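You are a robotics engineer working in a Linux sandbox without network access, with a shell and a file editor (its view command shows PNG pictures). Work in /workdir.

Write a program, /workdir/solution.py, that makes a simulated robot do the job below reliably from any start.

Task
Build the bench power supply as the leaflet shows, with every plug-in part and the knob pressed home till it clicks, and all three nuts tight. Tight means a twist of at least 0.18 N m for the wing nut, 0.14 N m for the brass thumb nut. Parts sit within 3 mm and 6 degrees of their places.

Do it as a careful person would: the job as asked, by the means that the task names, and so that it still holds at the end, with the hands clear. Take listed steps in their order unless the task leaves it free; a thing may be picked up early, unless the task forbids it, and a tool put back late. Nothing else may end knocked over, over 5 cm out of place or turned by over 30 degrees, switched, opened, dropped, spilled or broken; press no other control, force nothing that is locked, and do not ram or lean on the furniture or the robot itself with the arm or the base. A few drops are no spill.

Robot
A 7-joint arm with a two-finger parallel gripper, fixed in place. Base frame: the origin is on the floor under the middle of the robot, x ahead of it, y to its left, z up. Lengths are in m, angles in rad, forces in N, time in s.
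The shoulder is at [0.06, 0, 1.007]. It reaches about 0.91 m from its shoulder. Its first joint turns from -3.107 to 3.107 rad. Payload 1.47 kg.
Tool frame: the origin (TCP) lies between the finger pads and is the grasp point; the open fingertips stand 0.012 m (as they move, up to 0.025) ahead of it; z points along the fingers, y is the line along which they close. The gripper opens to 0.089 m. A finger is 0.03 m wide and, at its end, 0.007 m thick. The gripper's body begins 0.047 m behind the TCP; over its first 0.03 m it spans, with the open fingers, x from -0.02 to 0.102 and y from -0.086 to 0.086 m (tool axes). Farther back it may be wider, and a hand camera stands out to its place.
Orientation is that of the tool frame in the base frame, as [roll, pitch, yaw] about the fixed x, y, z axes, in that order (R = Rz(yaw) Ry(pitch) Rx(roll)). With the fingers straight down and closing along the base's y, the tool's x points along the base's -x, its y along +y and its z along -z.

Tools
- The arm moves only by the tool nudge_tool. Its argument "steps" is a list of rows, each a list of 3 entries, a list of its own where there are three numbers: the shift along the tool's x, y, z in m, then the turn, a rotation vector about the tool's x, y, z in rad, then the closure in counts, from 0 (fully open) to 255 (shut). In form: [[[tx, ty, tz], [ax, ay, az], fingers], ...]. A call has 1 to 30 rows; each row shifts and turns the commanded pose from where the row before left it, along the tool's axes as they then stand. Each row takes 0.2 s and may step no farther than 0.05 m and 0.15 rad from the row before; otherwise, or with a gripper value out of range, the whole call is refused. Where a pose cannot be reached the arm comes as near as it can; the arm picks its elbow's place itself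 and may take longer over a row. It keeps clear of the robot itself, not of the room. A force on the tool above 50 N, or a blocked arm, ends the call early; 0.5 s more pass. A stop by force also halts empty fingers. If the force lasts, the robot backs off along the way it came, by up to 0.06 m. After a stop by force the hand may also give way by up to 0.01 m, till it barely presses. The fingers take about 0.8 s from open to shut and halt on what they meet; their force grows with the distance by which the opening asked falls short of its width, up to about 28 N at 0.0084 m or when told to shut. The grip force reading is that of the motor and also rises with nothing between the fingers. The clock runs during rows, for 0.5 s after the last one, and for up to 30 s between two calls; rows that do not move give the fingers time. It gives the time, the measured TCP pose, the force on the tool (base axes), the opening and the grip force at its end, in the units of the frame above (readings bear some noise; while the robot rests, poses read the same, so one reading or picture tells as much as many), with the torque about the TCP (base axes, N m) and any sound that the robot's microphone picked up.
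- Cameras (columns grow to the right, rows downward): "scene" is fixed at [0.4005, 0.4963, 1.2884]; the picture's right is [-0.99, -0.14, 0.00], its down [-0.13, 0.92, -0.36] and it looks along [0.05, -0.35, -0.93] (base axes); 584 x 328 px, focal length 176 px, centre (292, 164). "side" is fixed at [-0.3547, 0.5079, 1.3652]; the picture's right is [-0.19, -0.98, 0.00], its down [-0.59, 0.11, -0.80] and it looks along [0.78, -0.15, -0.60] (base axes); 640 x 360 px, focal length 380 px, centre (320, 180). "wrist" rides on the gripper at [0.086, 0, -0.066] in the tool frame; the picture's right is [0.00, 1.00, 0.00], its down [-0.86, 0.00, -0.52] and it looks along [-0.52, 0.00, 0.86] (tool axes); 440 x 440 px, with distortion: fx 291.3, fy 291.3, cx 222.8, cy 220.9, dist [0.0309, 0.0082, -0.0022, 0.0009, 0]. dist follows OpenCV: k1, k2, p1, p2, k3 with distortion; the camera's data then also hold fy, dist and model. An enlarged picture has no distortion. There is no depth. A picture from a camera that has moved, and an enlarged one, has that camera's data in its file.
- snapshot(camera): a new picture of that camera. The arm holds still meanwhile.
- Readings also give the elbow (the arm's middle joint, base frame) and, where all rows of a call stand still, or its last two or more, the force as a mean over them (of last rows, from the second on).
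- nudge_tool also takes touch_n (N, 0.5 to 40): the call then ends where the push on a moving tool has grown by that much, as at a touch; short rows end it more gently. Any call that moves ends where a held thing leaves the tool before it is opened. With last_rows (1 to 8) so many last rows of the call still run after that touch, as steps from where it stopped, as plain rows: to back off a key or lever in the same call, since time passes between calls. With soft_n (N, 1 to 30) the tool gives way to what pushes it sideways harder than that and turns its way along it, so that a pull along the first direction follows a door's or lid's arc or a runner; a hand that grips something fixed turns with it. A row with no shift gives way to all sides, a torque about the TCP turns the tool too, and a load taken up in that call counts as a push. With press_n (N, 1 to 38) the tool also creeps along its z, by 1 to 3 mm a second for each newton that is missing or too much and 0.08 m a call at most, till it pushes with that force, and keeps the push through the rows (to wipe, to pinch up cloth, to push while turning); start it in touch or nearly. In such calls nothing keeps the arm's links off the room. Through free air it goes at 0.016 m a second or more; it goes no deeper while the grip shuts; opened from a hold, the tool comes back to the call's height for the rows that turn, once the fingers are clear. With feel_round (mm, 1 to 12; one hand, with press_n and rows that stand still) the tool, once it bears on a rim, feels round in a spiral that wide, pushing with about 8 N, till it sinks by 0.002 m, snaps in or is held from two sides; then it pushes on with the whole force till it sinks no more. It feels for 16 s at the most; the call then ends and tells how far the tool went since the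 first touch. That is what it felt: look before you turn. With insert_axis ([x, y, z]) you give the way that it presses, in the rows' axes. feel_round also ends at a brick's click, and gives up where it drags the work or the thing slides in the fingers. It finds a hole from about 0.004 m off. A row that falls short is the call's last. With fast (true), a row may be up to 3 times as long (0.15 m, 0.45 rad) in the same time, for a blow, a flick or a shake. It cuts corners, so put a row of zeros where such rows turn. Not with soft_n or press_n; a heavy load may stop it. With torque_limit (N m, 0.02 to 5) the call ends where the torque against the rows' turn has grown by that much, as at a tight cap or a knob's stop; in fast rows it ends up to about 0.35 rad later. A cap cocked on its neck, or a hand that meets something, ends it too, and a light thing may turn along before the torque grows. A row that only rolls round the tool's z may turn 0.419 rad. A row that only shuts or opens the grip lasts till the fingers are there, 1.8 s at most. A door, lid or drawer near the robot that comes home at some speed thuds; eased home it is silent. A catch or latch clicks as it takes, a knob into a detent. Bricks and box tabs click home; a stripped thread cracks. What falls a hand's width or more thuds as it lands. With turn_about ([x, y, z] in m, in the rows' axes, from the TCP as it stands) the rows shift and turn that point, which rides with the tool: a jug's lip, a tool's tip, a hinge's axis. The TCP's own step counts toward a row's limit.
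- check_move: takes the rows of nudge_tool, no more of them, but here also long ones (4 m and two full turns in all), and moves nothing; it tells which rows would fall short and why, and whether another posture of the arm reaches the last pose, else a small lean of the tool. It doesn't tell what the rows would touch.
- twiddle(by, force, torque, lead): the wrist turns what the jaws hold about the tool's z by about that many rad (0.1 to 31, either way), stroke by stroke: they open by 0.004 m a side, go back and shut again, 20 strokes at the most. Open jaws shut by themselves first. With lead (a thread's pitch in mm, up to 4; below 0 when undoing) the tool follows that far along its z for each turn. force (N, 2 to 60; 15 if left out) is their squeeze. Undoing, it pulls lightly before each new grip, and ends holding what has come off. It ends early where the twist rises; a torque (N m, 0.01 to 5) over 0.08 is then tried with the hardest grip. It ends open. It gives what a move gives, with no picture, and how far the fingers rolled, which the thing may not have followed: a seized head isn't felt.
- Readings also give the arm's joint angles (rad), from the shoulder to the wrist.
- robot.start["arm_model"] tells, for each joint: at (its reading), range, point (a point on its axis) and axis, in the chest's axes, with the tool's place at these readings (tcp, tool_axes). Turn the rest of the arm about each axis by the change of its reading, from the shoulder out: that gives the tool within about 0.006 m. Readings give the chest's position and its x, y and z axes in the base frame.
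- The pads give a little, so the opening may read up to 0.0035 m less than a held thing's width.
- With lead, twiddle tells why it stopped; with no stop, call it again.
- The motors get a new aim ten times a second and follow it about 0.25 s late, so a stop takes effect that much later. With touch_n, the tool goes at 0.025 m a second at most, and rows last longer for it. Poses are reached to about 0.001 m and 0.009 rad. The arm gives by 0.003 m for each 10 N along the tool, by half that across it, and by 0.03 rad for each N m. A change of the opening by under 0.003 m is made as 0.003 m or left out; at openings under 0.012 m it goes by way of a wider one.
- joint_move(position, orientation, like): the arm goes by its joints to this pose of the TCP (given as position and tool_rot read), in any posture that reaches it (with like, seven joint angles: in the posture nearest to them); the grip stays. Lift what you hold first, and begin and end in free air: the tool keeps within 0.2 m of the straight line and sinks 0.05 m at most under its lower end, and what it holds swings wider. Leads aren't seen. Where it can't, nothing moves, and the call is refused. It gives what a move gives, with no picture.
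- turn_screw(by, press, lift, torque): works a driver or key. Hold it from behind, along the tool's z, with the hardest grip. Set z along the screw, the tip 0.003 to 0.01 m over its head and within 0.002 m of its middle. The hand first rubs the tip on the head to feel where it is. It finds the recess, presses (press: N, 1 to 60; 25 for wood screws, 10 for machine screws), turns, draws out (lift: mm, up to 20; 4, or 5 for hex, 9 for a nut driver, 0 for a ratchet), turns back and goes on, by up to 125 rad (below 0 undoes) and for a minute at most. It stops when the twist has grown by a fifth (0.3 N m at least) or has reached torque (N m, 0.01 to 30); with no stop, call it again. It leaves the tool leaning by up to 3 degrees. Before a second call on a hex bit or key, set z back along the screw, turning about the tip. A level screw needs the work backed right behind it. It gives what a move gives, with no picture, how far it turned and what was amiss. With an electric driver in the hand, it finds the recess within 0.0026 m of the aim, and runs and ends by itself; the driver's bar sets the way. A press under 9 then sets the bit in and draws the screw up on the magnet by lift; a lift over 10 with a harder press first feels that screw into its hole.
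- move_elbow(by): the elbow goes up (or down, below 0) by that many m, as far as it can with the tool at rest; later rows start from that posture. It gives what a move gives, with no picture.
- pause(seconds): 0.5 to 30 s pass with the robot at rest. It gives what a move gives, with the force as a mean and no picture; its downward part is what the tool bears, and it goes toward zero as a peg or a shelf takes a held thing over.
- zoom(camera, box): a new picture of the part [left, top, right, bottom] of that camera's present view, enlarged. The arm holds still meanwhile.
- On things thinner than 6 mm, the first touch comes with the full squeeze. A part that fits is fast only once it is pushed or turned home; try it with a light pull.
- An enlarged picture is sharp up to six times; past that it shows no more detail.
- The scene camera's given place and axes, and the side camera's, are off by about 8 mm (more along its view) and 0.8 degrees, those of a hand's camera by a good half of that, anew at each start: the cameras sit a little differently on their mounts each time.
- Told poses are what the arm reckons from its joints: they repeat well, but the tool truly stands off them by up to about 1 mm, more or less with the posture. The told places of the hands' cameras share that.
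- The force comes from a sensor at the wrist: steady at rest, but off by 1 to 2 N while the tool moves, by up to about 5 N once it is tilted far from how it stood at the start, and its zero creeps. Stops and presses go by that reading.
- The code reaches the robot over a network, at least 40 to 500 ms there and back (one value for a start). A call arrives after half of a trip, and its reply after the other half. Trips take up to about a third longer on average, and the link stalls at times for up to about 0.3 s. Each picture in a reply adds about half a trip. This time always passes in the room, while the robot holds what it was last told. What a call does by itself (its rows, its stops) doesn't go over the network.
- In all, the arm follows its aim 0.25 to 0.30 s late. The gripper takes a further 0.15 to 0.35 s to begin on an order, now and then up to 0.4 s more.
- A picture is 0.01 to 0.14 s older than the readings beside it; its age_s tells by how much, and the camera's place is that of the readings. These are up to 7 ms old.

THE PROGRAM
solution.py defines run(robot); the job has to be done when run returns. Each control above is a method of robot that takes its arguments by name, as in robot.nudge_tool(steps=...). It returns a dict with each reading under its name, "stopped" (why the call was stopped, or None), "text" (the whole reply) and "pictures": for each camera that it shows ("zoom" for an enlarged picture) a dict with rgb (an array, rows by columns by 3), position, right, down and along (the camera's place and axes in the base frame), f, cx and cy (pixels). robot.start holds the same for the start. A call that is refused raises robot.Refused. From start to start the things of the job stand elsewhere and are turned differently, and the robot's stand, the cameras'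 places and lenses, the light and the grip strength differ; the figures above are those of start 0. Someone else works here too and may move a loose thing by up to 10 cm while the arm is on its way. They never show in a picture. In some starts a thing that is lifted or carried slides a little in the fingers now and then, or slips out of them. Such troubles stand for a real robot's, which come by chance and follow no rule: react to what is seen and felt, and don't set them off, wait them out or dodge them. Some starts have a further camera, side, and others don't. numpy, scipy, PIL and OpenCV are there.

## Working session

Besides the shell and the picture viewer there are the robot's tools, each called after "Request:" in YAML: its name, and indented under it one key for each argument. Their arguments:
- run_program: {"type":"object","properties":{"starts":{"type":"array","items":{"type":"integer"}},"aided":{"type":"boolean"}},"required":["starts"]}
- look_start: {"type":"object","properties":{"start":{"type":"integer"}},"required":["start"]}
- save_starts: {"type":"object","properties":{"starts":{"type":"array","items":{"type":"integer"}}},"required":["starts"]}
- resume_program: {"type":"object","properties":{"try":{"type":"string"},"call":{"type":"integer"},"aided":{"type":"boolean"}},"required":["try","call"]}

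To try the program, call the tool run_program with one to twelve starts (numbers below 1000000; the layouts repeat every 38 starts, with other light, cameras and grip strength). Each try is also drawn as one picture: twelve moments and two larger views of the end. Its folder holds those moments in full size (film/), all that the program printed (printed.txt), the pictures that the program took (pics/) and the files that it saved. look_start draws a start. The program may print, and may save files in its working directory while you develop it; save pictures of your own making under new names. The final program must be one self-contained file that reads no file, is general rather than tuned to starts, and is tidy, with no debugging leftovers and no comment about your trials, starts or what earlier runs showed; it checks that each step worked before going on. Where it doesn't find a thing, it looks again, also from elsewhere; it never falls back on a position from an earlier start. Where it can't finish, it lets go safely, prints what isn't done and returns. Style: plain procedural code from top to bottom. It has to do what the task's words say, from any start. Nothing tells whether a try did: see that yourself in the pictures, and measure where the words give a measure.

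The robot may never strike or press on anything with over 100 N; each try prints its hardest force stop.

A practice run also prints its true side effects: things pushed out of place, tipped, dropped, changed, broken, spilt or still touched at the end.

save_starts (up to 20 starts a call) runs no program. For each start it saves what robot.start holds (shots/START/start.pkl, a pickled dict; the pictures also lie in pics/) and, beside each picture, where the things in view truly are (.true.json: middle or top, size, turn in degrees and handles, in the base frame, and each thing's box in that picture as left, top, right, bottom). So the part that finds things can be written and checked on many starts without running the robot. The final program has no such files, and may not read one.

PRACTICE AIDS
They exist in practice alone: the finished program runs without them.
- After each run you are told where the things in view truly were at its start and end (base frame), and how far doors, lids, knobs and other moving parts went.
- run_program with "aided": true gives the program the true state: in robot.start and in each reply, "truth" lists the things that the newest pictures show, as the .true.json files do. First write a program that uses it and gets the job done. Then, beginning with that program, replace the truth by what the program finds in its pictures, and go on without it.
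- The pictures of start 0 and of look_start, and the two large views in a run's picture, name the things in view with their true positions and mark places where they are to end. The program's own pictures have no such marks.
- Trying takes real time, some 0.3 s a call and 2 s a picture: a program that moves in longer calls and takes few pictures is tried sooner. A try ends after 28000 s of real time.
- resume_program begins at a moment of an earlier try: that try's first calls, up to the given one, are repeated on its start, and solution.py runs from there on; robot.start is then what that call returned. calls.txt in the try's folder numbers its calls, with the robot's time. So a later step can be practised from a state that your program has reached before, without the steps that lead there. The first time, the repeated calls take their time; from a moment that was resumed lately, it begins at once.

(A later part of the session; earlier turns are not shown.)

Request:
run_program:
  starts: [52,53,54,55,56,57,67,68,82,84,85,86]

```text
start 52: the program ran to its end; ended at 1624 s after 1069 calls; force stops 0; side effects: none; picture: runs/035_start52/film.png
truly, at the start (base frame, m): red rubber pad middle [0.162, 0.685, 0.762], turned -45.0 degrees; copper ring transformer middle [0.044, 0.661, 0.764], turned 82.0 degrees; steel clamp disc middle [0.035, 0.558, 0.764], turned -45.0 degrees; white spacer middle [0.598, 0.292, 0.768], turned -32.0 degrees; white spacer middle [0.585, 0.013, 0.757], turned 1.0 degrees; black meter panel middle [0.254, 0.296, 0.77], turned -45.0 degrees; wing nut middle [0.3, 0.603, 0.757], turned 37.0 degrees; orange plug-in relay middle [0.596, 0.086, 0.761], turned -53.0 degrees; white plug-in relay middle [0.451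, 0.156, 0.761], turned 2.0 degrees; purple plug-in relay middle [0.428, 0.047, 0.759], turned -135.0 degrees; red blade fuse middle [0.274, 0.631, 0.756], turned 175.0 degrees; yellow blade fuse middle [0.166, 0.577, 0.756], turned -96.0 degrees; finned rectifier middle [0.136, 0.484, 0.765], turned 86.0 degrees; green regulator card middle [0.59, 0.144, 0.782], turned -45.0 degrees; green terminal block middle [0.519, 0.155, 0.757], turned 22.0 degrees; blue can capacitor middle [0.492, 0.022, 0.764], turned 32.0 degrees
truly, at the end (base frame, m): red rubber pad middle [0.334, 0.513, 0.764], turned -52.0 degrees; copper ring transformer middle [0.335, 0.513, 0.78], turned 90.0 degrees; steel clamp disc middle [0.334, 0.513, 0.797], turned -41.0 degrees; white spacer middle [0.272, 0.42, 0.78], turned 38.0 degrees; white spacer middle [0.378, 0.314, 0.78], turned -15.0 degrees; black meter panel middle [0.325, 0.367, 0.807], turned -45.0 degrees; wing nut middle [0.334, 0.513, 0.808], turned -53.0 degrees; orange plug-in relay middle [0.357, 0.416, 0.786], turned -45.0 degrees; white plug-in relay middle [0.384, 0.389, 0.786], turned -45.0 degrees; purple plug-in relay middle [0.411, 0.362, 0.786], turned -45.0 degrees; red blade fuse middle [0.28, 0.475, 0.779], turned -45.0 degrees; yellow blade fuse middle [0.312, 0.442, 0.779], turned -45.0 degrees; finned rectifier middle [0.386, 0.47, 0.783], turned 134.0 degrees; green regulator card middle [0.481, 0.361, 0.794], turned -45.0 degrees; green terminal block middle [0.429, 0.307, 0.78], turned -45.0 degrees; blue can capacitor middle [0.421, 0.435, 0.784], turned 152.0 degrees
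wing nut: the fingers closed to 13 mm instead of 32 mm
The power supply is built.

start 53: the program ran to its end; ended at 1930 s after 1087 calls; force stops 0; side effects: none; picture: runs/035_start53/film.png
truly, at the start (base frame, m): red rubber pad middle [0.303, 0.685, 0.762], turned -45.0 degrees; copper ring transformer middle [0.217, 0.651, 0.765], turned -155.0 degrees; steel clamp disc middle [0.176, 0.558, 0.764], turned -45.0 degrees; white spacer middle [0.617, 0.216, 0.768], turned 160.0 degrees; white spacer middle [0.74, 0.059, 0.757], turned 59.0 degrees; black meter panel middle [0.395, 0.296, 0.77], turned -45.0 degrees; wing nut middle [0.19, 0.48, 0.757], turned 21.0 degrees; orange plug-in relay middle [0.608, 0.101, 0.761], turned -83.0 degrees; white plug-in relay middle [0.776, 0.135, 0.761], turned -56.0 degrees; purple plug-in relay middle [0.668, 0.335, 0.761], turned 34.0 degrees; red blade fuse middle [0.288, 0.535, 0.756], turned -148.0 degrees; yellow blade fuse middle [0.381, 0.672, 0.756], turned 12.0 degrees; finned rectifier middle [0.37, 0.591, 0.765], turned 61.0 degrees; green regulator card middle [0.731, 0.144, 0.782], turned -45.0 degrees; green terminal block middle [0.645, 0.142, 0.757], turned 53.0 degrees; blue can capacitor middle [0.64, 0.003, 0.763], turned 146.0 degrees
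truly, at the end (base frame, m): red rubber pad middle [0.475, 0.513, 0.764], turned -48.0 degrees; copper ring transformer middle [0.475, 0.513, 0.78], turned -145.0 degrees; steel clamp disc middle [0.475, 0.513, 0.797], turned -51.0 degrees; white spacer middle [0.413, 0.421, 0.78], turned 158.0 degrees; white spacer middle [0.518, 0.314, 0.78], turned 59.0 degrees; black meter panel middle [0.466, 0.367, 0.807], turned -45.0 degrees; wing nut middle [0.475, 0.513, 0.808], turned -23.0 degrees; orange plug-in relay middle [0.498, 0.416, 0.786], turned -45.0 degrees; white plug-in relay middle [0.525, 0.39, 0.786], turned -45.0 degrees; purple plug-in relay middle [0.552, 0.362, 0.786], turned -45.0 degrees; red blade fuse middle [0.421, 0.475, 0.779], turned -45.0 degrees; yellow blade fuse middle [0.453, 0.442, 0.779], turned 135.0 degrees; finned rectifier middle [0.527, 0.47, 0.783], turned 135.0 degrees; green regulator card middle [0.621, 0.361, 0.795], turned -45.0 degrees; green terminal block middle [0.57, 0.307, 0.78], turned -45.0 degrees; blue can capacitor middle [0.593, 0.403, 0.784], turned -88.0 degrees
transformer: the transformer is not where it was seen
The power supply is built.

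start 54: the program ran to its end; ended at 1608 s after 1065 calls; force stops 0; side effects: none; picture: runs/035_start54/film.png
truly, at the start (base frame, m): red rubber pad middle [0.549, 0.37, 0.762], turned -90.0 degrees; copper ring transformer middle [0.452, 0.407, 0.765], turned -73.0 degrees; steel clamp disc middle [0.369, 0.37, 0.764], turned -90.0 degrees; white spacer middle [0.267, -0.368, 0.746], turned 112.0 degrees; white spacer middle [0.392, -0.268, 0.768], turned -5.0 degrees; black meter panel middle [0.339, 0.03, 0.77], turned -90.0 degrees; wing nut middle [0.522, 0.236, 0.757], turned -154.0 degrees; orange plug-in relay middle [0.466, -0.202, 0.761], turned -47.0 degrees; white plug-in relay middle [0.527, -0.383, 0.756], turned -90.0 degrees; purple plug-in relay middle [0.59, -0.154, 0.761], turned 97.0 degrees; red blade fuse middle [0.383, 0.038, 0.756], turned 78.0 degrees; yellow blade fuse middle [0.429, 0.311, 0.756], turned 64.0 degrees; finned rectifier middle [0.549, 0.295, 0.771], turned -90.0 degrees; green regulator card middle [0.469, -0.315, 0.782], turned -90.0 degrees; green terminal block middle [0.332, -0.327, 0.757], turned 29.0 degrees; blue can capacitor middle [0.315, -0.207, 0.764], turned 9.0 degrees
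truly, at the end (base frame, m): red rubber pad middle [0.548, 0.127, 0.764], turned -95.0 degrees; copper ring transformer middle [0.548, 0.126, 0.78], turned -89.0 degrees; steel clamp disc middle [0.548, 0.127, 0.797], turned -98.0 degrees; white spacer middle [0.438, 0.104, 0.78], turned 83.0 degrees; white spacer middle [0.438, -0.046, 0.78], turned -13.0 degrees; black meter panel middle [0.439, 0.03, 0.807], turned -90.0 degrees; wing nut middle [0.547, 0.127, 0.808], turned -144.0 degrees; orange plug-in relay middle [0.496, 0.042, 0.786], turned -90.0 degrees; white plug-in relay middle [0.496, 0.004, 0.786], turned -90.0 degrees; purple plug-in relay middle [0.496, -0.034, 0.786], turned -90.0 degrees; red blade fuse middle [0.482, 0.138, 0.779], turned -90.0 degrees; yellow blade fuse middle [0.482, 0.092, 0.779], turned -90.0 degrees; finned rectifier middle [0.554, 0.06, 0.783], turned -90.0 degrees; green regulator card middle [0.545, -0.084, 0.794], turned -90.0 degrees; green terminal block middle [0.47, -0.086, 0.78], turned -90.0 degrees; blue can capacitor middle [0.554, 0.01, 0.784], turned 52.0 degrees
The power supply is built.

start 55: the program ran to its end; ended at 1800 s after 1168 calls; force stops 0; side effects: none; picture: runs/035_start55/film.png
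truly, at the start (base frame, m): red rubber pad middle [0.197, 0.721, 0.762], turned -45.0 degrees; copper ring transformer middle [0.134, 0.657, 0.765], turned -45.0 degrees; steel clamp disc middle [0.07, 0.593, 0.764], turned -45.0 degrees; white spacer middle [0.422, 0.144, 0.768], turned -139.0 degrees; white spacer middle [0.535, 0.163, 0.768], turned -42.0 degrees; black meter panel middle [0.289, 0.332, 0.77], turned -45.0 degrees; wing nut middle [0.289, 0.621, 0.757], turned -61.0 degrees; orange plug-in relay middle [0.477, 0.148, 0.761], turned -73.0 degrees; white plug-in relay middle [0.684, 0.215, 0.761], turned 161.0 degrees; purple plug-in relay middle [0.617, 0.334, 0.761], turned -144.0 degrees; red blade fuse middle [0.174, 0.565, 0.756], turned -103.0 degrees; yellow blade fuse middle [0.229, 0.443, 0.756], turned 164.0 degrees; finned rectifier middle [0.337, 0.634, 0.765], turned 27.0 degrees; green regulator card middle [0.625, 0.18, 0.782], turned -45.0 degrees; green terminal block middle [0.576, 0.215, 0.757], turned 78.0 degrees; blue can capacitor middle [0.513, 0.298, 0.764], turned -42.0 degrees
truly, at the end (base frame, m): red rubber pad middle [0.369, 0.549, 0.764], turned -50.0 degrees; copper ring transformer middle [0.37, 0.549, 0.78], turned -51.0 degrees; steel clamp disc middle [0.369, 0.549, 0.797], turned -45.0 degrees; white spacer middle [0.307, 0.456, 0.78], turned -122.0 degrees; white spacer middle [0.413, 0.349, 0.78], turned -58.0 degrees; black meter panel middle [0.359, 0.403, 0.807], turned -45.0 degrees; wing nut middle [0.369, 0.548, 0.808], turned -72.0 degrees; orange plug-in relay middle [0.393, 0.452, 0.786], turned -45.0 degrees; white plug-in relay middle [0.419, 0.425, 0.786], turned -45.0 degrees; purple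 plug-in relay middle [0.446, 0.398, 0.786], turned -45.0 degrees; red blade fuse middle [0.315, 0.511, 0.779], turned 135.0 degrees; yellow blade fuse middle [0.347, 0.478, 0.779], turned -45.0 degrees; finned rectifier middle [0.421, 0.506, 0.783], turned -45.0 degrees; green regulator card middle [0.516, 0.397, 0.795], turned -45.0 degrees; green terminal block middle [0.464, 0.343, 0.78], turned -45.0 degrees; blue can capacitor middle [0.456, 0.47, 0.784], turned -73.0 degrees
capacitor: the capacitor slipped out of the fingers
meter panel: the meter panel slipped out of the fingers
The power supply is built.

start 56: the program ran to its end; ended at 3095 s after 1691 calls; force stops 1, the hardest at 62 N; side effects: psu panel is still touched; picture: runs/035_start56/film.png
truly, at the start (base frame, m): red rubber pad middle [0.549, 0.42, 0.762], turned -90.0 degrees; copper ring transformer middle [0.459, 0.42, 0.765], turned -90.0 degrees; steel clamp disc middle [0.369, 0.42, 0.764], turned -90.0 degrees; white spacer middle [0.447, -0.077, 0.768], turned -60.0 degrees; white spacer middle [0.522, -0.166, 0.768], turned -93.0 degrees; black meter panel middle [0.339, 0.08, 0.77], turned -90.0 degrees; wing nut middle [0.553, 0.277, 0.757], turned 165.0 degrees; orange plug-in relay middle [0.463, -0.183, 0.761], turned -86.0 degrees; white plug-in relay middle [0.439, -0.222, 0.761], turned 99.0 degrees; purple plug-in relay middle [0.482, -0.138, 0.761], turned 133.0 degrees; red blade fuse middle [0.496, 0.352, 0.756], turned 17.0 degrees; yellow blade fuse middle [0.385, 0.174, 0.756], turned -62.0 degrees; finned rectifier middle [0.44, 0.341, 0.765], turned -10.0 degrees; green regulator card middle [0.469, -0.265, 0.782], turned -90.0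 degrees; green terminal block middle [0.336, -0.245, 0.757], turned 42.0 degrees; blue can capacitor middle [0.28, -0.239, 0.759], turned 155.0 degrees
truly, at the end (base frame, m): red rubber pad middle [0.468, 0.304, 0.767], turned -109.0 degrees; copper ring transformer middle [0.469, 0.304, 0.783], turned -107.0 degrees; steel clamp disc middle [0.47, 0.304, 0.8], turned -112.0 degrees; white spacer middle [0.311, 0.176, 0.791], turned -66.0 degrees; white spacer middle [0.359, 0.318, 0.79], turned -107.0 degrees; black meter panel middle [0.337, 0.247, 0.817], turned -108.0 degrees; wing nut middle [0.471, 0.304, 0.811], turned -159.0 degrees; orange plug-in relay middle [0.394, 0.24, 0.793], turned -108.0 degrees; white plug-in relay middle [0.382, 0.204, 0.793], turned -109.0 degrees; purple plug-in relay middle [0.37, 0.168, 0.793], turned -109.0 degrees; red blade fuse middle [0.411, 0.335, 0.786], turned -109.0 degrees; yellow blade fuse middle [0.396, 0.291, 0.786], turned -109.0 degrees; finned rectifier middle [0.455, 0.238, 0.786], turned -109.0 degrees; green regulator card middle [0.4, 0.104, 0.8], turned -109.0 degrees; green terminal block middle [0.328, 0.127, 0.789], turned -109.0 degrees; blue can capacitor middle [0.424, 0.149, 0.788], turned 109.0 degrees
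rubber pad: the rubber pad has slid too far in the fingers
While putting the rubber pad down: the rubber pad met something 15 mm above the plate
rubber pad: the rubber pad slipped out of the fingers
thumb nut: the thumb nut does not go into its place
thumb nut: the thumb nut does not go into its place
While putting the thumb nut down: the hand is held back
thumb nut: the thumb nut does not go into its place
thumb nut: the thumb nut does not go into its place
thumb nut: the thumb nut does not go into its place
While putting the thumb nut down: the move was stopped: stopped in row 7: the force on the tool passed its limit at 62 N (the readings are from after the stop); the commanded pose is now the measured one
thumb nut: the thumb nut is not where it was seen
thumb nut: the thumb nut is not where it was seen
thumb nut: the thumb nut is not where it was seen
thumb nut: the thumb nut is not where it was seen
thumb nut: the arm fell short of its aim
thumb nut: the hand is held back
thumb nut: the arm fell short of its aim
Stopped: the thumb nut could not be fitted
While drawing back: the hand is held back
Not done: thumb nut, thumb nut, knob

start 57: the program ran to its end; ended at 1756 s after 1180 calls; force stops 0; side effects: none; picture: runs/035_start57/film.png
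truly, at the start (base frame, m): red rubber pad middle [0.268, 0.65, 0.762], turned -45.0 degrees; copper ring transformer middle [0.044, 0.535, 0.761], turned 26.0 degrees; steel clamp disc middle [0.141, 0.523, 0.764], turned -45.0 degrees; white spacer middle [0.572, 0.012, 0.768], turned -55.0 degrees; white spacer middle [0.699, 0.054, 0.768], turned 179.0 degrees; black meter panel middle [0.36, 0.261, 0.77], turned -45.0 degrees; wing nut middle [0.231, 0.438, 0.758], turned -59.0 degrees; orange plug-in relay middle [0.62, 0.127, 0.761], turned -62.0 degrees; white plug-in relay middle [0.638, 0.187, 0.761], turned -3.0 degrees; purple plug-in relay middle [0.532, 0.043, 0.761], turned -75.0 degrees; red blade fuse middle [0.253, 0.535, 0.756], turned 84.0 degrees; yellow blade fuse middle [0.309, 0.625, 0.758], turned -146.0 degrees; finned rectifier middle [0.378, 0.592, 0.765], turned 83.0 degrees; green regulator card middle [0.696, 0.109, 0.782], turned -45.0 degrees; green terminal block middle [0.759, 0.152, 0.757], turned 46.0 degrees; blue can capacitor middle [0.602, -0.061, 0.759], turned -136.0 degrees
truly, at the end (base frame, m): red rubber pad middle [0.44, 0.477, 0.764], turned -47.0 degrees; copper ring transformer middle [0.439, 0.478, 0.78], turned 19.0 degrees; steel clamp disc middle [0.439, 0.478, 0.797], turned -45.0 degrees; white spacer middle [0.378, 0.386, 0.78], turned -26.0 degrees; white spacer middle [0.484, 0.28, 0.78], turned -180.0 degrees; black meter panel middle [0.431, 0.333, 0.807], turned -45.0 degrees; wing nut middle [0.439, 0.478, 0.808], turned -83.0 degrees; orange plug-in relay middle [0.463, 0.382, 0.786], turned -45.0 degrees; white plug-in relay middle [0.49, 0.355, 0.786], turned -45.0 degrees; purple plug-in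 relay middle [0.517, 0.328, 0.786], turned -45.0 degrees; red blade fuse middle [0.386, 0.44, 0.779], turned -45.0 degrees; yellow blade fuse middle [0.418, 0.407, 0.779], turned -45.0 degrees; finned rectifier middle [0.492, 0.436, 0.783], turned 135.0 degrees; green regulator card middle [0.586, 0.327, 0.794], turned -45.0 degrees; green terminal block middle [0.535, 0.273, 0.78], turned -45.0 degrees; blue can capacitor middle [0.558, 0.369, 0.784], turned 82.0 degrees
capacitor: the capacitor is not where it was seen
orange relay: the fingers closed to 0 mm instead of 28 mm
The power supply is built.

start 67: the program ran to its end; ended at 1698 s after 1163 calls; force stops 0; side effects: none; picture: runs/035_start67/film.png
truly, at the start (base frame, m): red rubber pad middle [0.549, 0.32, 0.762], turned -90.0 degrees; copper ring transformer middle [0.462, 0.377, 0.765], turned 34.0 degrees; steel clamp disc middle [0.369, 0.32, 0.764], turned -90.0 degrees; white spacer middle [0.313, -0.409, 0.768], turned 152.0 degrees; white spacer middle [0.457, -0.428, 0.757], turned 139.0 degrees; black meter panel middle [0.339, -0.02, 0.77], turned -90.0 degrees; wing nut middle [0.341, 0.114, 0.758], turned 126.0 degrees; orange plug-in relay middle [0.412, -0.362, 0.761], turned -4.0 degrees; white plug-in relay middle [0.446, -0.306, 0.761], turned 34.0 degrees; purple plug-in relay middle [0.565, -0.186, 0.765], turned 89.0 degrees; red blade fuse middle [0.594, 0.169, 0.756], turned -87.0 degrees; yellow blade fuse middle [0.523, 0.198, 0.756], turned -122.0 degrees; finned rectifier middle [0.384, 0.19, 0.765], turned 15.0 degrees; green regulator card middle [0.469, -0.365, 0.782], turned -90.0 degrees; green terminal block middle [0.364, -0.41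, 0.757], turned -85.0 degrees; blue can capacitor middle [0.426, -0.238, 0.763], turned 22.0 degrees
truly, at the end (base frame, m): red rubber pad middle [0.548, 0.076, 0.764], turned -90.0 degrees; copper ring transformer middle [0.549, 0.077, 0.78], turned 41.0 degrees; steel clamp disc middle [0.548, 0.077, 0.797], turned -87.0 degrees; white spacer middle [0.439, 0.055, 0.78], turned 140.0 degrees; white spacer middle [0.439, -0.095, 0.78], turned 142.0 degrees; black meter panel middle [0.439, -0.02, 0.807], turned -90.0 degrees; wing nut middle [0.548, 0.077, 0.808], turned 81.0 degrees; orange plug-in relay middle [0.496, -0.008, 0.786], turned -90.0 degrees; white plug-in relay middle [0.496, -0.046, 0.786], turned -90.0 degrees; purple plug-in relay middle [0.496, -0.084, 0.786], turned -90.0 degrees; red blade fuse middle [0.483, 0.088, 0.779], turned -90.0 degrees; yellow blade fuse middle [0.483, 0.042, 0.779], turned -90.0 degrees; finned rectifier middle [0.555, 0.01, 0.783], turned 90.0 degrees; green regulator card middle [0.545, -0.134, 0.795], turned -90.0 degrees; green terminal block middle [0.471, -0.136, 0.78], turned -90.0 degrees; blue can capacitor middle [0.555, -0.04, 0.784], turned 32.0 degrees
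rubber pad: the rubber pad has slid too far in the fingers
While putting the rubber pad down: the rubber pad met something 14 mm above the plate
wing nut: the fingers closed to 0 mm instead of 3 mm
The power supply is built.

start 68: the program ran to its end; ended at 2277 s after 1220 calls; force stops 0; side effects: none; picture: runs/035_start68/film.png
truly, at the start (base frame, m): red rubber pad middle [0.303, 0.614, 0.762], turned -45.0 degrees; copper ring transformer middle [0.195, 0.59, 0.765], turned -54.0 degrees; steel clamp disc middle [0.176, 0.487, 0.764], turned -45.0 degrees; white spacer middle [0.768, 0.201, 0.768], turned 14.0 degrees; white spacer middle [0.701, 0.199, 0.768], turned 98.0 degrees; black meter panel middle [0.395, 0.226, 0.77], turned -45.0 degrees; wing nut middle [0.313, 0.33, 0.757], turned -2.0 degrees; orange plug-in relay middle [0.786, 0.019, 0.75], turned 11.0 degrees; white plug-in relay middle [0.606, 0.014, 0.761], turned -103.0 degrees; purple plug-in relay middle [0.556, -0.019, 0.757], turned -135.0 degrees; red blade fuse middle [0.424, 0.543, 0.756], turned 45.0 degrees; yellow blade fuse middle [0.342, 0.444, 0.756], turned 80.0 degrees; finned rectifier middle [0.393, 0.601, 0.765], turned 27.0 degrees; green regulator card middle [0.731, 0.074, 0.782], turned -45.0 degrees; green terminal block middle [0.693, -0.01, 0.757], turned 38.0 degrees; blue can capacitor middle [0.634, 0.194, 0.764], turned 156.0 degrees
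truly, at the end (base frame, m): red rubber pad middle [0.475, 0.442, 0.764], turned -40.0 degrees; copper ring transformer middle [0.474, 0.441, 0.78], turned -44.0 degrees; steel clamp disc middle [0.475, 0.442, 0.797], turned -53.0 degrees; white spacer middle [0.518, 0.243, 0.78], turned 46.0 degrees; white spacer middle [0.412, 0.349, 0.78], turned 90.0 degrees; black meter panel middle [0.466, 0.296, 0.807], turned -45.0 degrees; wing nut middle [0.474, 0.442, 0.808], turned -87.0 degrees; orange plug-in relay middle [0.498, 0.345, 0.786], turned -45.0 degrees; white plug-in relay middle [0.525, 0.318, 0.786], turned -45.0 degrees; purple plug-in relay middle [0.552, 0.292, 0.786], turned -45.0 degrees; red blade fuse middle [0.42, 0.403, 0.779], turned -45.0 degrees; yellow blade fuse middle [0.453, 0.371, 0.779], turned -45.0 degrees; finned rectifier middle [0.526, 0.399, 0.783], turned 135.0 degrees; green regulator card middle [0.622, 0.291, 0.795], turned -45.0 degrees; green terminal block middle [0.57, 0.236, 0.78], turned 135.0 degrees; blue can capacitor middle [0.562, 0.364, 0.784], turned 137.0 degrees
clamp disc: the clamp disc slipped out of the fingers
capacitor: the capacitor is not where it was seen
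The power supply is built.

start 82: the program ran to its end; ended at 1927 s after 1274 calls; force stops 0; side effects: none; picture: runs/035_start82/film.png
truly, at the start (base frame, m): red rubber pad middle [0.499, 0.32, 0.762], turned -90.0 degrees; copper ring transformer middle [0.411, 0.353, 0.765], turned 22.0 degrees; steel clamp disc middle [0.319, 0.32, 0.764], turned -90.0 degrees; white spacer middle [0.226, -0.38, 0.746], turned 89.0 degrees; white spacer middle [0.395, -0.252, 0.768], turned -78.0 degrees; black meter panel middle [0.289, -0.02, 0.77], turned -90.0 degrees; wing nut middle [0.547, 0.254, 0.757], turned 68.0 degrees; orange plug-in relay middle [0.281, -0.324, 0.761], turned 156.0 degrees; white plug-in relay middle [0.54, -0.254, 0.761], turned 163.0 degrees; purple plug-in relay middle [0.506, -0.207, 0.774], turned -107.0 degrees; red blade fuse middle [0.506, 0.277, 0.758], turned -170.0 degrees; yellow blade fuse middle [0.393, 0.224, 0.756], turned 123.0 degrees; finned rectifier middle [0.308, 0.135, 0.765], turned 14.0 degrees; green regulator card middle [0.419, -0.365, 0.782], turned -90.0 degrees; green terminal block middle [0.402, -0.288, 0.757], turned 19.0 degrees; blue can capacitor middle [0.442, -0.247, 0.764], turned -65.0 degrees
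truly, at the end (base frame, m): red rubber pad middle [0.496, 0.077, 0.764], turned -91.0 degrees; copper ring transformer middle [0.496, 0.078, 0.78], turned 16.0 degrees; steel clamp disc middle [0.496, 0.076, 0.797], turned -91.0 degrees; white spacer middle [0.387, 0.055, 0.78], turned -157.0 degrees; white spacer middle [0.387, -0.095, 0.78], turned -70.0 degrees; black meter panel middle [0.387, -0.019, 0.807], turned -91.0 degrees; wing nut middle [0.496, 0.077, 0.808], turned -24.0 degrees; orange plug-in relay middle [0.445, -0.008, 0.786], turned -90.0 degrees; white plug-in relay middle [0.445, -0.046, 0.786], turned -90.0 degrees; purple plug-in relay middle [0.444, -0.084, 0.786], turned -90.0 degrees; red blade fuse middle [0.431, 0.088, 0.779], turned -90.0 degrees; yellow blade fuse middle [0.431, 0.042, 0.779], turned -90.0 degrees; finned rectifier middle [0.503, 0.01, 0.783], turned 90.0 degrees; green regulator card middle [0.493, -0.134, 0.795], turned -90.0 degrees; green terminal block middle [0.419, -0.136, 0.78], turned -90.0 degrees; blue can capacitor middle [0.503, -0.084, 0.784], turned 83.0 degrees
orange relay: the orange relay slipped out of the fingers
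purple relay: the purple relay does not come away
spacer: the spacer slipped out of the fingers
The power supply is built.

start 84: the program ran to its end; ended at 1619 s after 1090 calls; force stops 0; side effects: none; picture: runs/035_start84/film.png
truly, at the start (base frame, m): red rubber pad middle [0.339, 0.65, 0.762], turned -45.0 degrees; copper ring transformer middle [0.275, 0.586, 0.765], turned -45.0 degrees; steel clamp disc middle [0.211, 0.523, 0.764], turned -45.0 degrees; white spacer middle [0.583, 0.18, 0.768], turned -124.0 degrees; white spacer middle [0.594, 0.082, 0.768], turned 175.0 degrees; black meter panel middle [0.431, 0.261, 0.77], turned -45.0 degrees; wing nut middle [0.332, 0.336, 0.758], turned -39.0 degrees; orange plug-in relay middle [0.711, -0.01, 0.761], turned -163.0 degrees; white plug-in relay middle [0.73, 0.2, 0.761], turned -70.0 degrees; purple plug-in relay middle [0.724, 0.272, 0.774], turned -45.0 degrees; red blade fuse middle [0.408, 0.626, 0.756], turned -45.0 degrees; yellow blade fuse middle [0.289, 0.519, 0.756], turned -48.0 degrees; finned rectifier middle [0.438, 0.577, 0.765], turned 33.0 degrees; green regulator card middle [0.767, 0.109, 0.782], turned -45.0 degrees; green terminal block middle [0.786, 0.026, 0.746], turned -133.0 degrees; blue can capacitor middle [0.671, 0.218, 0.772], turned -45.0 degrees
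truly, at the end (base frame, m): red rubber pad middle [0.51, 0.477, 0.764], turned -44.0 degrees; copper ring transformer middle [0.51, 0.477, 0.78], turned -37.0 degrees; steel clamp disc middle [0.509, 0.477, 0.797], turned -46.0 degrees; white spacer middle [0.555, 0.278, 0.78], turned -158.0 degrees; white spacer middle [0.448, 0.384, 0.78], turned -178.0 degrees; black meter panel middle [0.502, 0.332, 0.807], turned -45.0 degrees; wing nut middle [0.51, 0.477, 0.808], turned -84.0 degrees; orange plug-in relay middle [0.534, 0.381, 0.786], turned -45.0 degrees; white plug-in relay middle [0.561, 0.354, 0.786], turned -45.0 degrees; purple plug-in relay middle [0.587, 0.328, 0.786], turned -45.0 degrees; red blade fuse middle [0.456, 0.439, 0.779], turned -45.0 degrees; yellow blade fuse middle [0.489, 0.406, 0.779], turned -45.0 degrees; finned rectifier middle [0.562, 0.435, 0.783], turned -45.0 degrees; green regulator card middle [0.656, 0.326, 0.794], turned -45.0 degrees; green terminal block middle [0.606, 0.272, 0.78], turned 135.0 degrees; blue can capacitor middle [0.629, 0.368, 0.784], turned -37.0 degrees
The power supply is built.

start 85: the program ran to its end; ended at 2051 s after 1229 calls; force stops 0; side effects: none; picture: runs/035_start85/film.png
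truly, at the start (base frame, m): red rubber pad middle [0.268, 0.721, 0.762], turned -45.0 degrees; copper ring transformer middle [0.187, 0.667, 0.765], turned -117.0 degrees; steel clamp disc middle [0.141, 0.593, 0.764], turned -45.0 degrees; white spacer middle [0.461, 0.127, 0.746], turned -43.0 degrees; white spacer middle [0.614, 0.165, 0.768], turned -67.0 degrees; black meter panel middle [0.36, 0.332, 0.77], turned -45.0 degrees; wing nut middle [0.292, 0.468, 0.758], turned -86.0 degrees; orange plug-in relay middle [0.702, 0.125, 0.761], turned -35.0 degrees; white plug-in relay middle [0.75, 0.131, 0.755], turned -52.0 degrees; purple plug-in relay middle [0.623, 0.364, 0.761], turned 10.0 degrees; red blade fuse middle [0.172, 0.552, 0.756], turned 99.0 degrees; yellow blade fuse middle [0.354, 0.649, 0.756], turned 66.0 degrees; finned rectifier middle [0.382, 0.611, 0.765], turned 30.0 degrees; green regulator card middle [0.696, 0.18, 0.782], turned -45.0 degrees; green terminal block middle [0.672, 0.207, 0.757], turned 28.0 degrees; blue can capacitor middle [0.508, 0.242, 0.763], turned 40.0 degrees
truly, at the end (base frame, m): red rubber pad middle [0.439, 0.548, 0.764], turned -50.0 degrees; copper ring transformer middle [0.439, 0.549, 0.78], turned -103.0 degrees; steel clamp disc middle [0.44, 0.549, 0.797], turned -43.0 degrees; white spacer middle [0.378, 0.456, 0.78], turned -158.0 degrees; white spacer middle [0.484, 0.35, 0.78], turned -65.0 degrees; black meter panel middle [0.432, 0.403, 0.807], turned -45.0 degrees; wing nut middle [0.439, 0.548, 0.808], turned -114.0 degrees; orange plug-in relay middle [0.463, 0.452, 0.786], turned -45.0 degrees; white plug-in relay middle [0.49, 0.425, 0.786], turned -45.0 degrees; purple plug-in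 relay middle [0.517, 0.398, 0.786], turned -45.0 degrees; red blade fuse middle [0.385, 0.51, 0.779], turned 135.0 degrees; yellow blade fuse middle [0.418, 0.478, 0.779], turned 135.0 degrees; finned rectifier middle [0.492, 0.506, 0.783], turned -45.0 degrees; green regulator card middle [0.586, 0.397, 0.795], turned -45.0 degrees; green terminal block middle [0.536, 0.343, 0.78], turned -45.0 degrees; blue can capacitor middle [0.527, 0.471, 0.784], turned 99.0 degrees
capacitor: the capacitor is not where it was seen
The power supply is built.

start 86: the program ran to its end; ended at 1684 s after 1072 calls; force stops 0; side effects: none; picture: runs/035_start86/film.png
truly, at the start (base frame, m): red rubber pad middle [0.162, 0.756, 0.762], turned -45.0 degrees; copper ring transformer middle [0.055, 0.73, 0.765], turned -168.0 degrees; steel clamp disc middle [0.035, 0.629, 0.764], turned -45.0 degrees; white spacer middle [0.486, 0.358, 0.768], turned -79.0 degrees; white spacer middle [0.607, 0.141, 0.757], turned 28.0 degrees; black meter panel middle [0.254, 0.367, 0.77], turned -45.0 degrees; wing nut middle [0.169, 0.501, 0.757], turned 117.0 degrees; orange plug-in relay middle [0.517, 0.275, 0.761], turned -148.0 degrees; white plug-in relay middle [0.665, 0.185, 0.755], turned -59.0 degrees; purple plug-in relay middle [0.425, 0.265, 0.761], turned 134.0 degrees; red blade fuse middle [0.172, 0.658, 0.756], turned -70.0 degrees; yellow blade fuse middle [0.134, 0.47, 0.756], turned -149.0 degrees; finned rectifier middle [0.251, 0.667, 0.765], turned 38.0 degrees; green regulator card middle [0.59, 0.215, 0.782], turned -45.0 degrees; green terminal block middle [0.658, 0.241, 0.757], turned 78.0 degrees; blue can capacitor middle [0.462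, 0.332, 0.764], turned 80.0 degrees
truly, at the end (base frame, m): red rubber pad middle [0.334, 0.584, 0.764], turned -40.0 degrees; copper ring transformer middle [0.334, 0.583, 0.78], turned -156.0 degrees; steel clamp disc middle [0.334, 0.584, 0.797], turned -38.0 degrees; white spacer middle [0.378, 0.385, 0.78], turned -73.0 degrees; white spacer middle [0.273, 0.491, 0.78], turned 31.0 degrees; black meter panel middle [0.325, 0.439, 0.807], turned -45.0 degrees; wing nut middle [0.334, 0.584, 0.808], turned 22.0 degrees; orange plug-in relay middle [0.357, 0.488, 0.786], turned -45.0 degrees; white plug-in relay middle [0.384, 0.461, 0.786], turned -45.0 degrees; purple plug-in relay middle [0.411, 0.434, 0.786], turned -45.0 degrees; red blade fuse middle [0.28, 0.546, 0.779], turned 135.0 degrees; yellow blade fuse middle [0.312, 0.513, 0.779], turned 135.0 degrees; finned rectifier middle [0.386, 0.541, 0.783], turned -45.0 degrees; green regulator card middle [0.481, 0.433, 0.794], turned -45.0 degrees; green terminal block middle [0.429, 0.379, 0.78], turned -45.0 degrees; blue can capacitor middle [0.421, 0.506, 0.784], turned 36.0 degrees
The power supply is built.
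```

View /workdir/runs/035_start56/film.png

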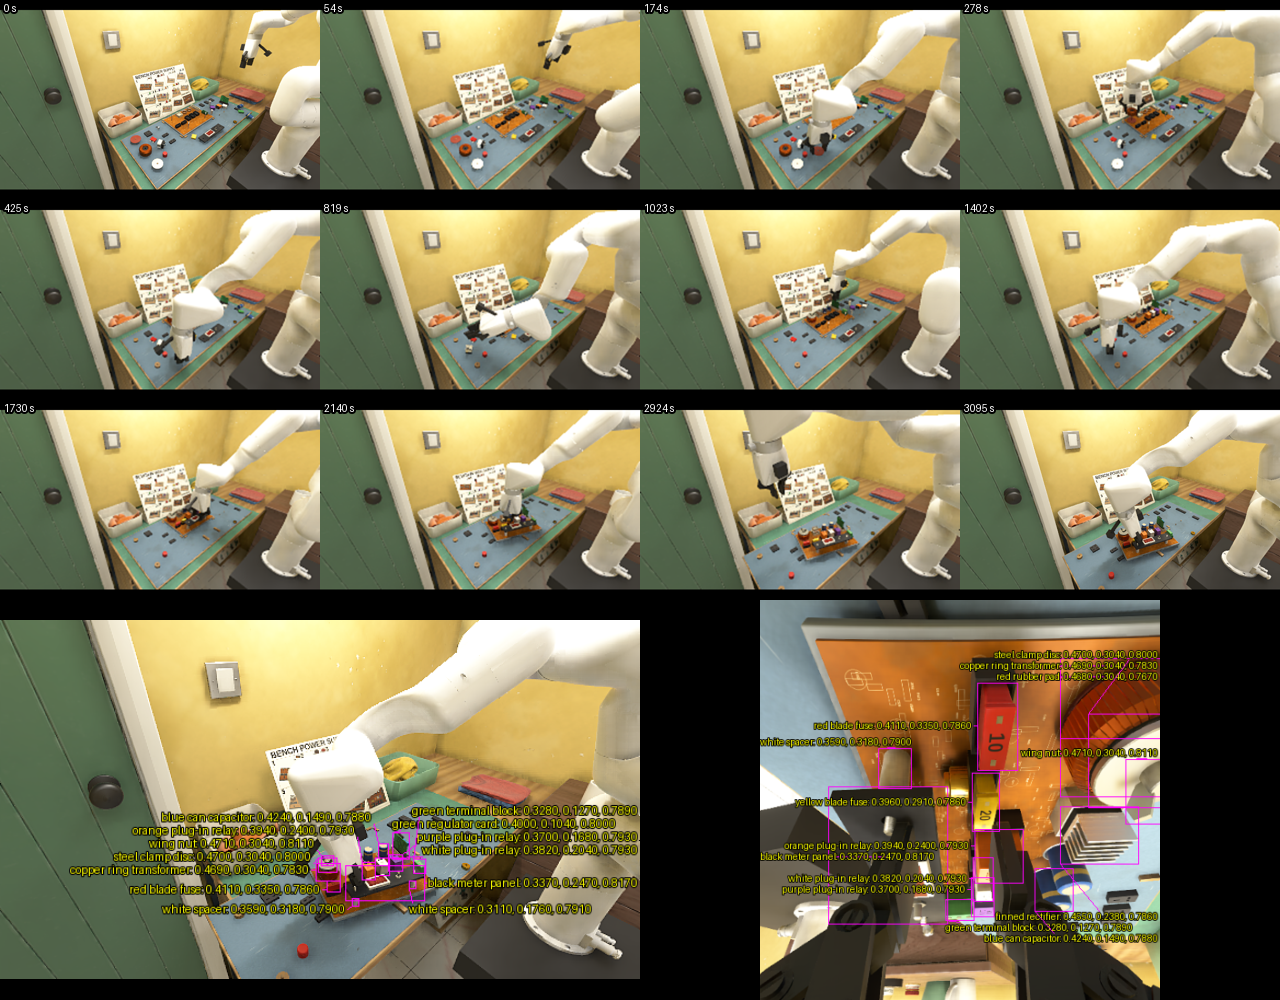

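```bash
cd /workdir; ls runs/035_start56 runs/035_start56/film; ls runs/035_start56/pics | wc -l; cat tmp/cc.py; sed -n 1100,1104p runs/035_start56/calls.txt | cut -c1-700
```

```text
runs/035_start56:
calls.txt
film
film.png
pics
printed.txt
solution.py

runs/035_start56/film:
00_0s.png
01_54s.png
02_174s.png
03_278s.png
04_425s.png
05_819s.png
06_1023s.png
07_1402s.png
08_1730s.png
09_2140s.png
10_2924s.png
11_3095s.png
1182
import sys,re
run,a,b=sys.argv[1],int(sys.argv[2]),int(sys.argv[3])
L=open(f'/workdir/runs/{run}/calls_full.txt').read().split('\n')
for h,t in zip(L[::2],L[1::2]):
    n=int(h.split()[0])
    if a<=n<=b:
        f=[x.strip() for x in t.split(' | ')]
        keep=[x for x in f if not x.startswith(('clock','tool_rot','chest','elbow','mean force','wrist_torque','grip_force','joints allow','picture')) and x]
        print(re.sub(r"nudge_tool |'|[{}]|position.*like|orientation.*",'',h)[:70],'|',' '.join(keep).replace('position: ','').replace('ft_force: ','F').replace('finger_gap: ','g').replace('joint angles: ','q').replace(', ',' ')[:int(sys.argv[4]) if len(sys.argv)>4 else 230])
1100 1975.7 s zoom
1101 1978.5 s joint_move
1102 1978.8 s zoom
1103 1979.2 s zoom
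1104 1979.7 s zoom
```

```bash
cd /workdir && awk '$2>1330 && $2<1790' runs/035_start56/calls.txt | awk '{printf "%s:%s:%s ", $1,int($2),substr($4,1,1)}' | fold -w 200; echo; ls runs/035_start56/pics | sed -n '1,6p'; cat runs/035_start56/pics/$(ls runs/035_start56/pics | grep json | sed -n 300p); echo; cat src/y_debug.py; cat src/z_dev.py; cat build.sh
```

```text
741:1331:j 742:1332:n 743:1333:z 744:1334:n 745:1335:z 746:1338:n 747:1340:n 748:1342:n 749:1343:n 750:1345:n 751:1345:z 752:1348:n 753:1349:c 754:1350:n 755:1352:n 756:1352:z 757:1355:n 758:1357:n 75
9:1359:n 760:1360:n 761:1368:c 762:1369:n 763:1371:n 764:1372:n 765:1373:z 766:1374:n 767:1375:z 768:1383:n 769:1385:n 770:1386:n 771:1388:n 772:1390:n 773:1390:z 774:1393:n 775:1393:c 776:1394:n 777:
1396:n 778:1398:n 779:1398:z 780:1401:n 781:1403:n 782:1405:n 783:1406:n 784:1408:n 785:1411:j 786:1412:n 787:1412:z 788:1414:n 789:1414:z 790:1416:n 791:1418:n 792:1420:n 793:1422:n 794:1424:n 795:14
24:z 796:1427:n 797:1428:c 798:1429:n 799:1434:n 800:1435:n 801:1435:z 802:1436:z 803:1437:n 804:1439:n 805:1441:n 806:1442:n 807:1447:n 808:1449:n 809:1451:n 810:1453:n 811:1455:n 812:1457:j 813:1458
:n 814:1459:z 815:1460:n 816:1461:z 817:1463:n 818:1464:n 819:1467:n 820:1468:n 821:1470:n 822:1470:z 823:1472:n 824:1473:c 825:1474:n 826:1476:n 827:1477:n 828:1478:z 829:1479:z 830:1481:n 831:1482:n
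 832:1484:n 833:1486:n 834:1487:n 835:1505:n 836:1507:n 837:1509:n 838:1510:n 839:1513:n 840:1514:n 841:1516:n 842:1518:j 843:1519:n 844:1520:z 845:1521:n 846:1522:z 847:1524:n 848:1526:n 849:1528:n 8
50:1529:n 851:1531:n 852:1531:z 853:1533:n 854:1534:c 855:1535:n 856:1540:n 857:1541:n 858:1542:z 859:1543:z 860:1545:n 861:1546:n 862:1548:n 863:1550:n 864:1551:n 865:1554:n 866:1556:n 867:1558:j 868
:1559:n 869:1559:z 870:1561:n 871:1561:z 872:1563:n 873:1565:n 874:1567:n 875:1569:n 876:1571:n 877:1571:z 878:1574:n 879:1574:c 880:1575:n 881:1577:n 882:1578:n 883:1578:z 884:1580:z 885:1581:n 886:1
583:n 887:1585:n 888:1587:n 889:1589:n 890:1590:n 891:1593:n 892:1594:n 893:1596:n 894:1598:j 895:1600:n 896:1600:z 897:1602:n 898:1602:z 899:1605:n 900:1606:n 901:1609:n 902:1610:n 903:1612:n 904:161
2:z 905:1615:n 906:1615:c 907:1617:n 908:1620:n 909:1621:n 910:1621:z 911:1622:z 912:1624:n 913:1626:n 914:1627:n 915:1628:n 916:1630:n 917:1640:n 918:1641:n 919:1643:n 920:1645:n 921:1647:n 922:1647:
z 923:1649:n 924:1651:j 925:1652:n 926:1653:z 927:1654:n 928:1654:z 929:1657:n 930:1659:n 931:1661:n 932:1663:n 933:1664:n 934:1665:z 935:1667:n 936:1668:c 937:1669:n 938:1671:n 939:1672:n 940:1672:z 
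941:1673:z 942:1675:n 943:1677:n 944:1678:n 945:1679:n 946:1685:n 947:1687:n 948:1688:n 949:1690:n 950:1692:n 951:1692:z 952:1694:n 953:1696:j 954:1697:n 955:1697:z 956:1699:n 957:1699:z 958:1702:n 95
9:1704:n 960:1706:n 961:1707:n 962:1709:n 963:1710:z 964:1713:n 965:1713:c 966:1714:n 967:1716:n 968:1717:n 969:1718:z 970:1718:z 971:1720:n 972:1722:n 973:1723:n 974:1725:n 975:1730:n 976:1732:n 977:
1734:n 978:1735:n 979:1737:n 980:1737:z 981:1739:n 982:1742:j 983:1744:n 984:1744:z 985:1746:n 986:1746:z 987:1748:n 988:1750:n 989:1752:n 990:1754:n 991:1756:n 992:1756:z 993:1758:n 994:1758:c 995:17
60:n 996:1763:n 997:1765:n 998:1765:z 999:1765:z 1000:1767:n 1001:1769:n 1002:1771:n 1003:1772:n 1004:1774:n 
000_scene.json
000_scene.png
000_side.json
000_side.png
000_wrist.json
000_wrist.png
{"position": [0.4644, -0.0498, 1.1537], "right": [-0.0002, -0.9575, -0.2884], "down": [-0.981, -0.0558, 0.1859], "along": [-0.1941, 0.283, -0.9393], "f": 822.8, "cx": 57.1, "cy": 157.6, "age_s": 0.026}


import pickle, time, zlib, base64
LOGF, SHOTS, CALLS = [], [], [0]
np.set_printoptions(suppress=True, precision=2, linewidth=200)
def debug(*a):
    if not LOGF: LOGF.append(open('log.txt', 'w'))
    print('%4d' % CALLS[0], *a, file=LOGF[0], flush=True)
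def slim(v):
    return {k: x for k, x in v.items() if k in ('rgb', 'f', 'told', 'camera', 'centre', 'screens', 'range')}
class Counted:
    def __init__(self, robot): self.r = robot; self.start = robot.start; self.Refused = robot.Refused
    def __getattr__(self, name):
        def call(**k):
            CALLS[0] += 1
            r = getattr(self.r, name)(**k)
            with open('calls_full.txt', 'a') as f: print(CALLS[0], name, {a: (b if a != 'steps' else len(b)) for a, b in k.items()}, '\n   ', ' | '.join(r['text'].split('\n')), file=f)
            return r
        return call
def debug_lean(t):
    return '%d%s' % (degrees_between(t[:3, 2], -UP), 'h' if t[2, 0] > 0.05 else 'l' if t[2, 0] < -0.05 else '')
def debug_move(m):
    debug(' move', m['part']['name'], m['purpose'], '%.2f' % m['risk'], debug_lean(m['tool']), debug_lean(m['end']), 'w', m['width'], 'drop', m['drop'], m['gaps'], 'tcp in part', apply(inverse(m['part']['pose']), m['tool'][:3, 3]), 'to', m['pose'][:3, 3])
def debug_rep(job, tag):
    r = job['reply']; t = tool_pose(job)
    debug('  ', tag, (t @ job['in_hand'] if job['held'] else t)[:3, 3], 'aim', (job['aim'] - t)[:3, 3], r['ft_force'], r['wrist_torque'], r['finger_gap'], [l[:60] for l in r['text'].split('\n')[10:] if not l.startswith(('chest', 'joint', 'elbow'))])
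def debug_shot(tag, view, shape, pose, screens=(), whole=True):
    size = 220
    c, d = project(view, apply(pose, shape['middle'])); h = shape['radius'] * 1.3 * view['f'] / d
    if whole: c, h = np.array([220, 220]), 220
    k = size / 2 / h; M = np.array([[k, 0, size / 2 - k * c[0]], [0, k, size / 2 - k * c[1]]])
    im = cv2.warpAffine(np.ascontiguousarray(view['rgb'][..., ::-1]), M, (size, size), flags=cv2.INTER_CUBIC)
    pts = outline(shape, pose, view, [*screens, *view['screens']])[1]
    for p in project(view, apply(pose, pts))[0] * k + M[:, 2]:
        cv2.circle(im, tuple(np.round(p).astype(int).tolist()), 0, (255, 0, 255) if shape.get('colour') not in ('purple', 'red', 'rubber') else (0, 255, 0), -1)
    t = '%d %s' % (CALLS[0], tag); cv2.putText(im, t, (2, 11), 0, 0.4, (0, 0, 0), 2); cv2.putText(im, t, (2, 11), 0, 0.4, (0, 255, 255), 1)
    SHOTS.append(1); cv2.imwrite('s%03d_%s.jpg' % (len(SHOTS), tag.split()[0].split('*')[0]), im, [1, 92])
def debug_found(tag, job, part, found, views, before=None, axes=None):
    if found is None: return debug(' ', tag, part['name'], 'NONE')
    pose = found['pose']; before = part['pose'] if before is None else before; m = apply(pose, part['shape']['middle'])
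    A = np.eye(3) if axes is None else axes[:3, :3]
    change = '' if before is None else ((m - apply(before, part['shape']['middle'])) @ A, np.degrees(rotation_vector(pose[:3, :3] @ before[:3, :3].T)) @ A)
    debug(' ', tag, part['name'], 'c%.2f e%.2f' % (found['colour'], found['edges']), '' if found['flat'] else 'LEAN', m, 'up', pose[2, :3], *change, 'GLIMPSED' * bool(found.get('glimpsed')))
    vs = sorted(seeing(views, m), key=lambda v: -v['f'] / v['range'] if tag != 'survey' else np.abs(project(v, m)[0] - 220).max())
    if vs: debug_shot('%s %.2f %.2f' % (tag, found['colour'], found['edges']), vs[0], part['shape'], pose, whole=False)
    if tag not in ('survey', 'review') and (found['edges'] < 0.7 or KEEP): pickle.dump(dict(views=[slim(v) for v in views], state=debug_state(job), index=[p is part for p in job['parts']].index(True), found=found, before=before, tool=tool_pose(job)), open('v%04d_%s.pkl' % (CALLS[0], tag.split('*')[0]), 'wb'))
def debug_state(job):
    s = {k: v for k, v in job.items() if k not in ('robot', 'move', 'parts', 'held', 'sockets', 'holders', 'ground', 'skyline', 'floor', 'lens', 'reply', 'likeness')}
    s['likeness_edges'] = job['likeness']['edges'] if job['held'] else None
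    s['lens'] = dict({k: v for k, v in job['lens'].items() if k in ('f', 'cx', 'cy')}, rgb=np.zeros((440, 1), 'u1'))
    s['reply'] = {k: v for k, v in job['reply'].items() if k != 'pictures'}
    s['parts'] = [{k: p[k] for k in p if k not in ('shape', 'seat', 'entry', 'fixing')} for p in job['parts']]
    s['held'] = next((i for i, p in enumerate(job['parts']) if p is job['held']), None)
    s['move'] = job.get('move') and dict(job['move'], part=None)
    return s
T0 = time.time()
def debug_save(job, tag=''):
    debug('CHECKPOINT', tag, 'clock %.0f cpu %.0f real %.0f mem %d' % (job['reply']['clock'], time.process_time(), time.time() - T0, __import__('resource').getrusage(0).ru_maxrss // 1024)); pickle.dump(debug_state(job), open('c%04d.pkl' % CALLS[0], 'wb'))
def debug_load(robot, s):
    if isinstance(s, str): s = pickle.loads(zlib.decompress(base64.b64decode(s)))
    ground = draw_heights(np.full(MAP_SIZE, DESK_TOP, 'f4'), GROUND + FURNITURE)
    job = dict(s, robot=robot, parts=make_parts(), sockets=make_shape(SOCKETS, 2.5, 3000), holders=make_shape(HOLDERS, 2.0, 1500), ground=ground, skyline=widen(ground, 45))
    for p, q in zip(job['parts'], s['parts']): p.update(q)
    job['held'] = None if s['held'] is None else job['parts'][s['held']]; job['floor'] = floor_of(job); job.setdefault('tool', told_pose(job['reply'])); job.setdefault('felt', []); job.setdefault('clicks', 0)
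    if job.get('move'): job['move']['part'] = job['held']
    if job['held']: job['likeness'] = dict(job['held']['shape'], edges=s['likeness_edges']) if 'likeness_edges' in s else job['held']['shape']
    return job
STATE = None
KEEP = False


PLAIN_NUDGE, DROPS = nudge, []


def nudge(job, rows, **options):
    part = job['held']
    number = part and [p is part for p in job['parts']].index(True)
    if part and number in DROPS and not options and sum(np.hypot(*(job['aim'][:2, :3] @ r[0])) > 0.008 for r in rows) >= 4:
        DROPS.remove(number)
        k = int(RNG.integers(0, min(4, len(rows) - 3)))
        job.update(held=None, gap=job['move']['width'] + 10)
        PLAIN_NUDGE(job, rows[:k] + [[r[0], r[1], counts(job['gap'])] for r in rows[k:k + 3]] + still(job, 2))
        lose(part, apply(tool_pose(job) @ job['in_hand'], part['shape']['middle']))
        raise Setback('DROPPED on purpose')
    return PLAIN_NUDGE(job, rows, **options)


def run(robot):
    import traceback
    global RNG
    key = round(robot.start['position'][0], 4)
    DROPS.extend(PLAN.get(KEYS.get(key), []))
    RNG = np.random.default_rng(int(key * 1e4) + SEED)
    wanted = ONLY.get(KEYS.get(key), range(20))
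    robot = Counted(robot)
    job = debug_load(robot, STATE) if STATE else new_job(robot)
    try:
        if not STATE:
            find_bench(job)
            calibrate(job)
            survey(job)
            debug_save(job, 'survey')
        skipped = 0
        for number, part in enumerate(job['parts']):
            if not part['done'] and number in wanted and skipped < 2 and time.time() - T0 < LIMIT:
                try:
                    fit(job, part)
                except Setback as setback:
                    print(f'Skipped: {setback}')
                    skipped += 1
                    let_go(job)
    except Setback as setback:
        print(f'Stopped: {setback}')
    except Exception:
        debug('CRASH', traceback.format_exc()); print('CRASH')
    finish(job)
    debug_save(job, 'end')
KEYS = {x: s for s, x in enumerate([0.4469, 0.4215, 0.398, 0.4737, 0.3571, 0.4226, 0.462, 0.3823, 0.4499, 0.4099, 0.2615, 0.1357, 0.4543, 0.3587, 0.1107, 0.3723, 0.3886, 0.2368, 0.3694, 0.3785])}
PATIENCE, LIMIT, SEED, ONLY = 8, 5200, 0, {}
PLAN = {}
#!/bin/bash
# build.sh MAIN [CHECKPOINT.pkl] : concatenates the sources, with src/MAIN.py as the last piece
cd /workdir; cat src/[a-x]_*.py src/y_debug.py > solution.py
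if [ -n "$2" ]; then python -c "
import zlib,base64,sys,re
print('STATE =',repr(base64.b64encode(zlib.compress(open('$2','rb').read())).decode())); print('CALLS[0] =',int('$2'[-8:-4]))" >> solution.py; fi
cat src/$1.py >> solution.py
```

```bash
cd /workdir && ls runs/035_start56/pics | grep png | sed -n '1,400p' | tr '\n' ' ' | cut -c1-300; echo; awk '$4=="zoom"{n++; if($1>=860 && $1<=1030) printf "%d:%d ", n,$1}' runs/035_start56/calls.txt; echo; grep -c zoom runs/035_start56/calls.txt; ls runs/035_start56/pics | grep png | tail -3
```

```text
000_scene.png 000_side.png 000_wrist.png 004_zoom.png 005_zoom.png 007_zoom.png 010_zoom.png 012_zoom.png 015_zoom.png 017_zoom.png 019_zoom.png 022_zoom.png 023_zoom.png 024_zoom.png 025_zoom.png 027_zoom.png 028_zoom.png 029_zoom.png 030_zoom.png 033_zoom.png 034_zoom.png 035_zoom.png 037_zoom.png

183:869 184:871 185:877 186:883 187:884 188:896 189:898 190:904 191:910 192:911 193:922 194:926 195:928 196:934 197:940 198:941 199:951 200:955 201:957 202:963 203:969 204:970 205:980 206:984 207:986 208:992 209:998 210:999 211:1012 212:1013 213:1025 214:1026 
588
987_zoom.png
989_zoom.png
995_zoom.png
```

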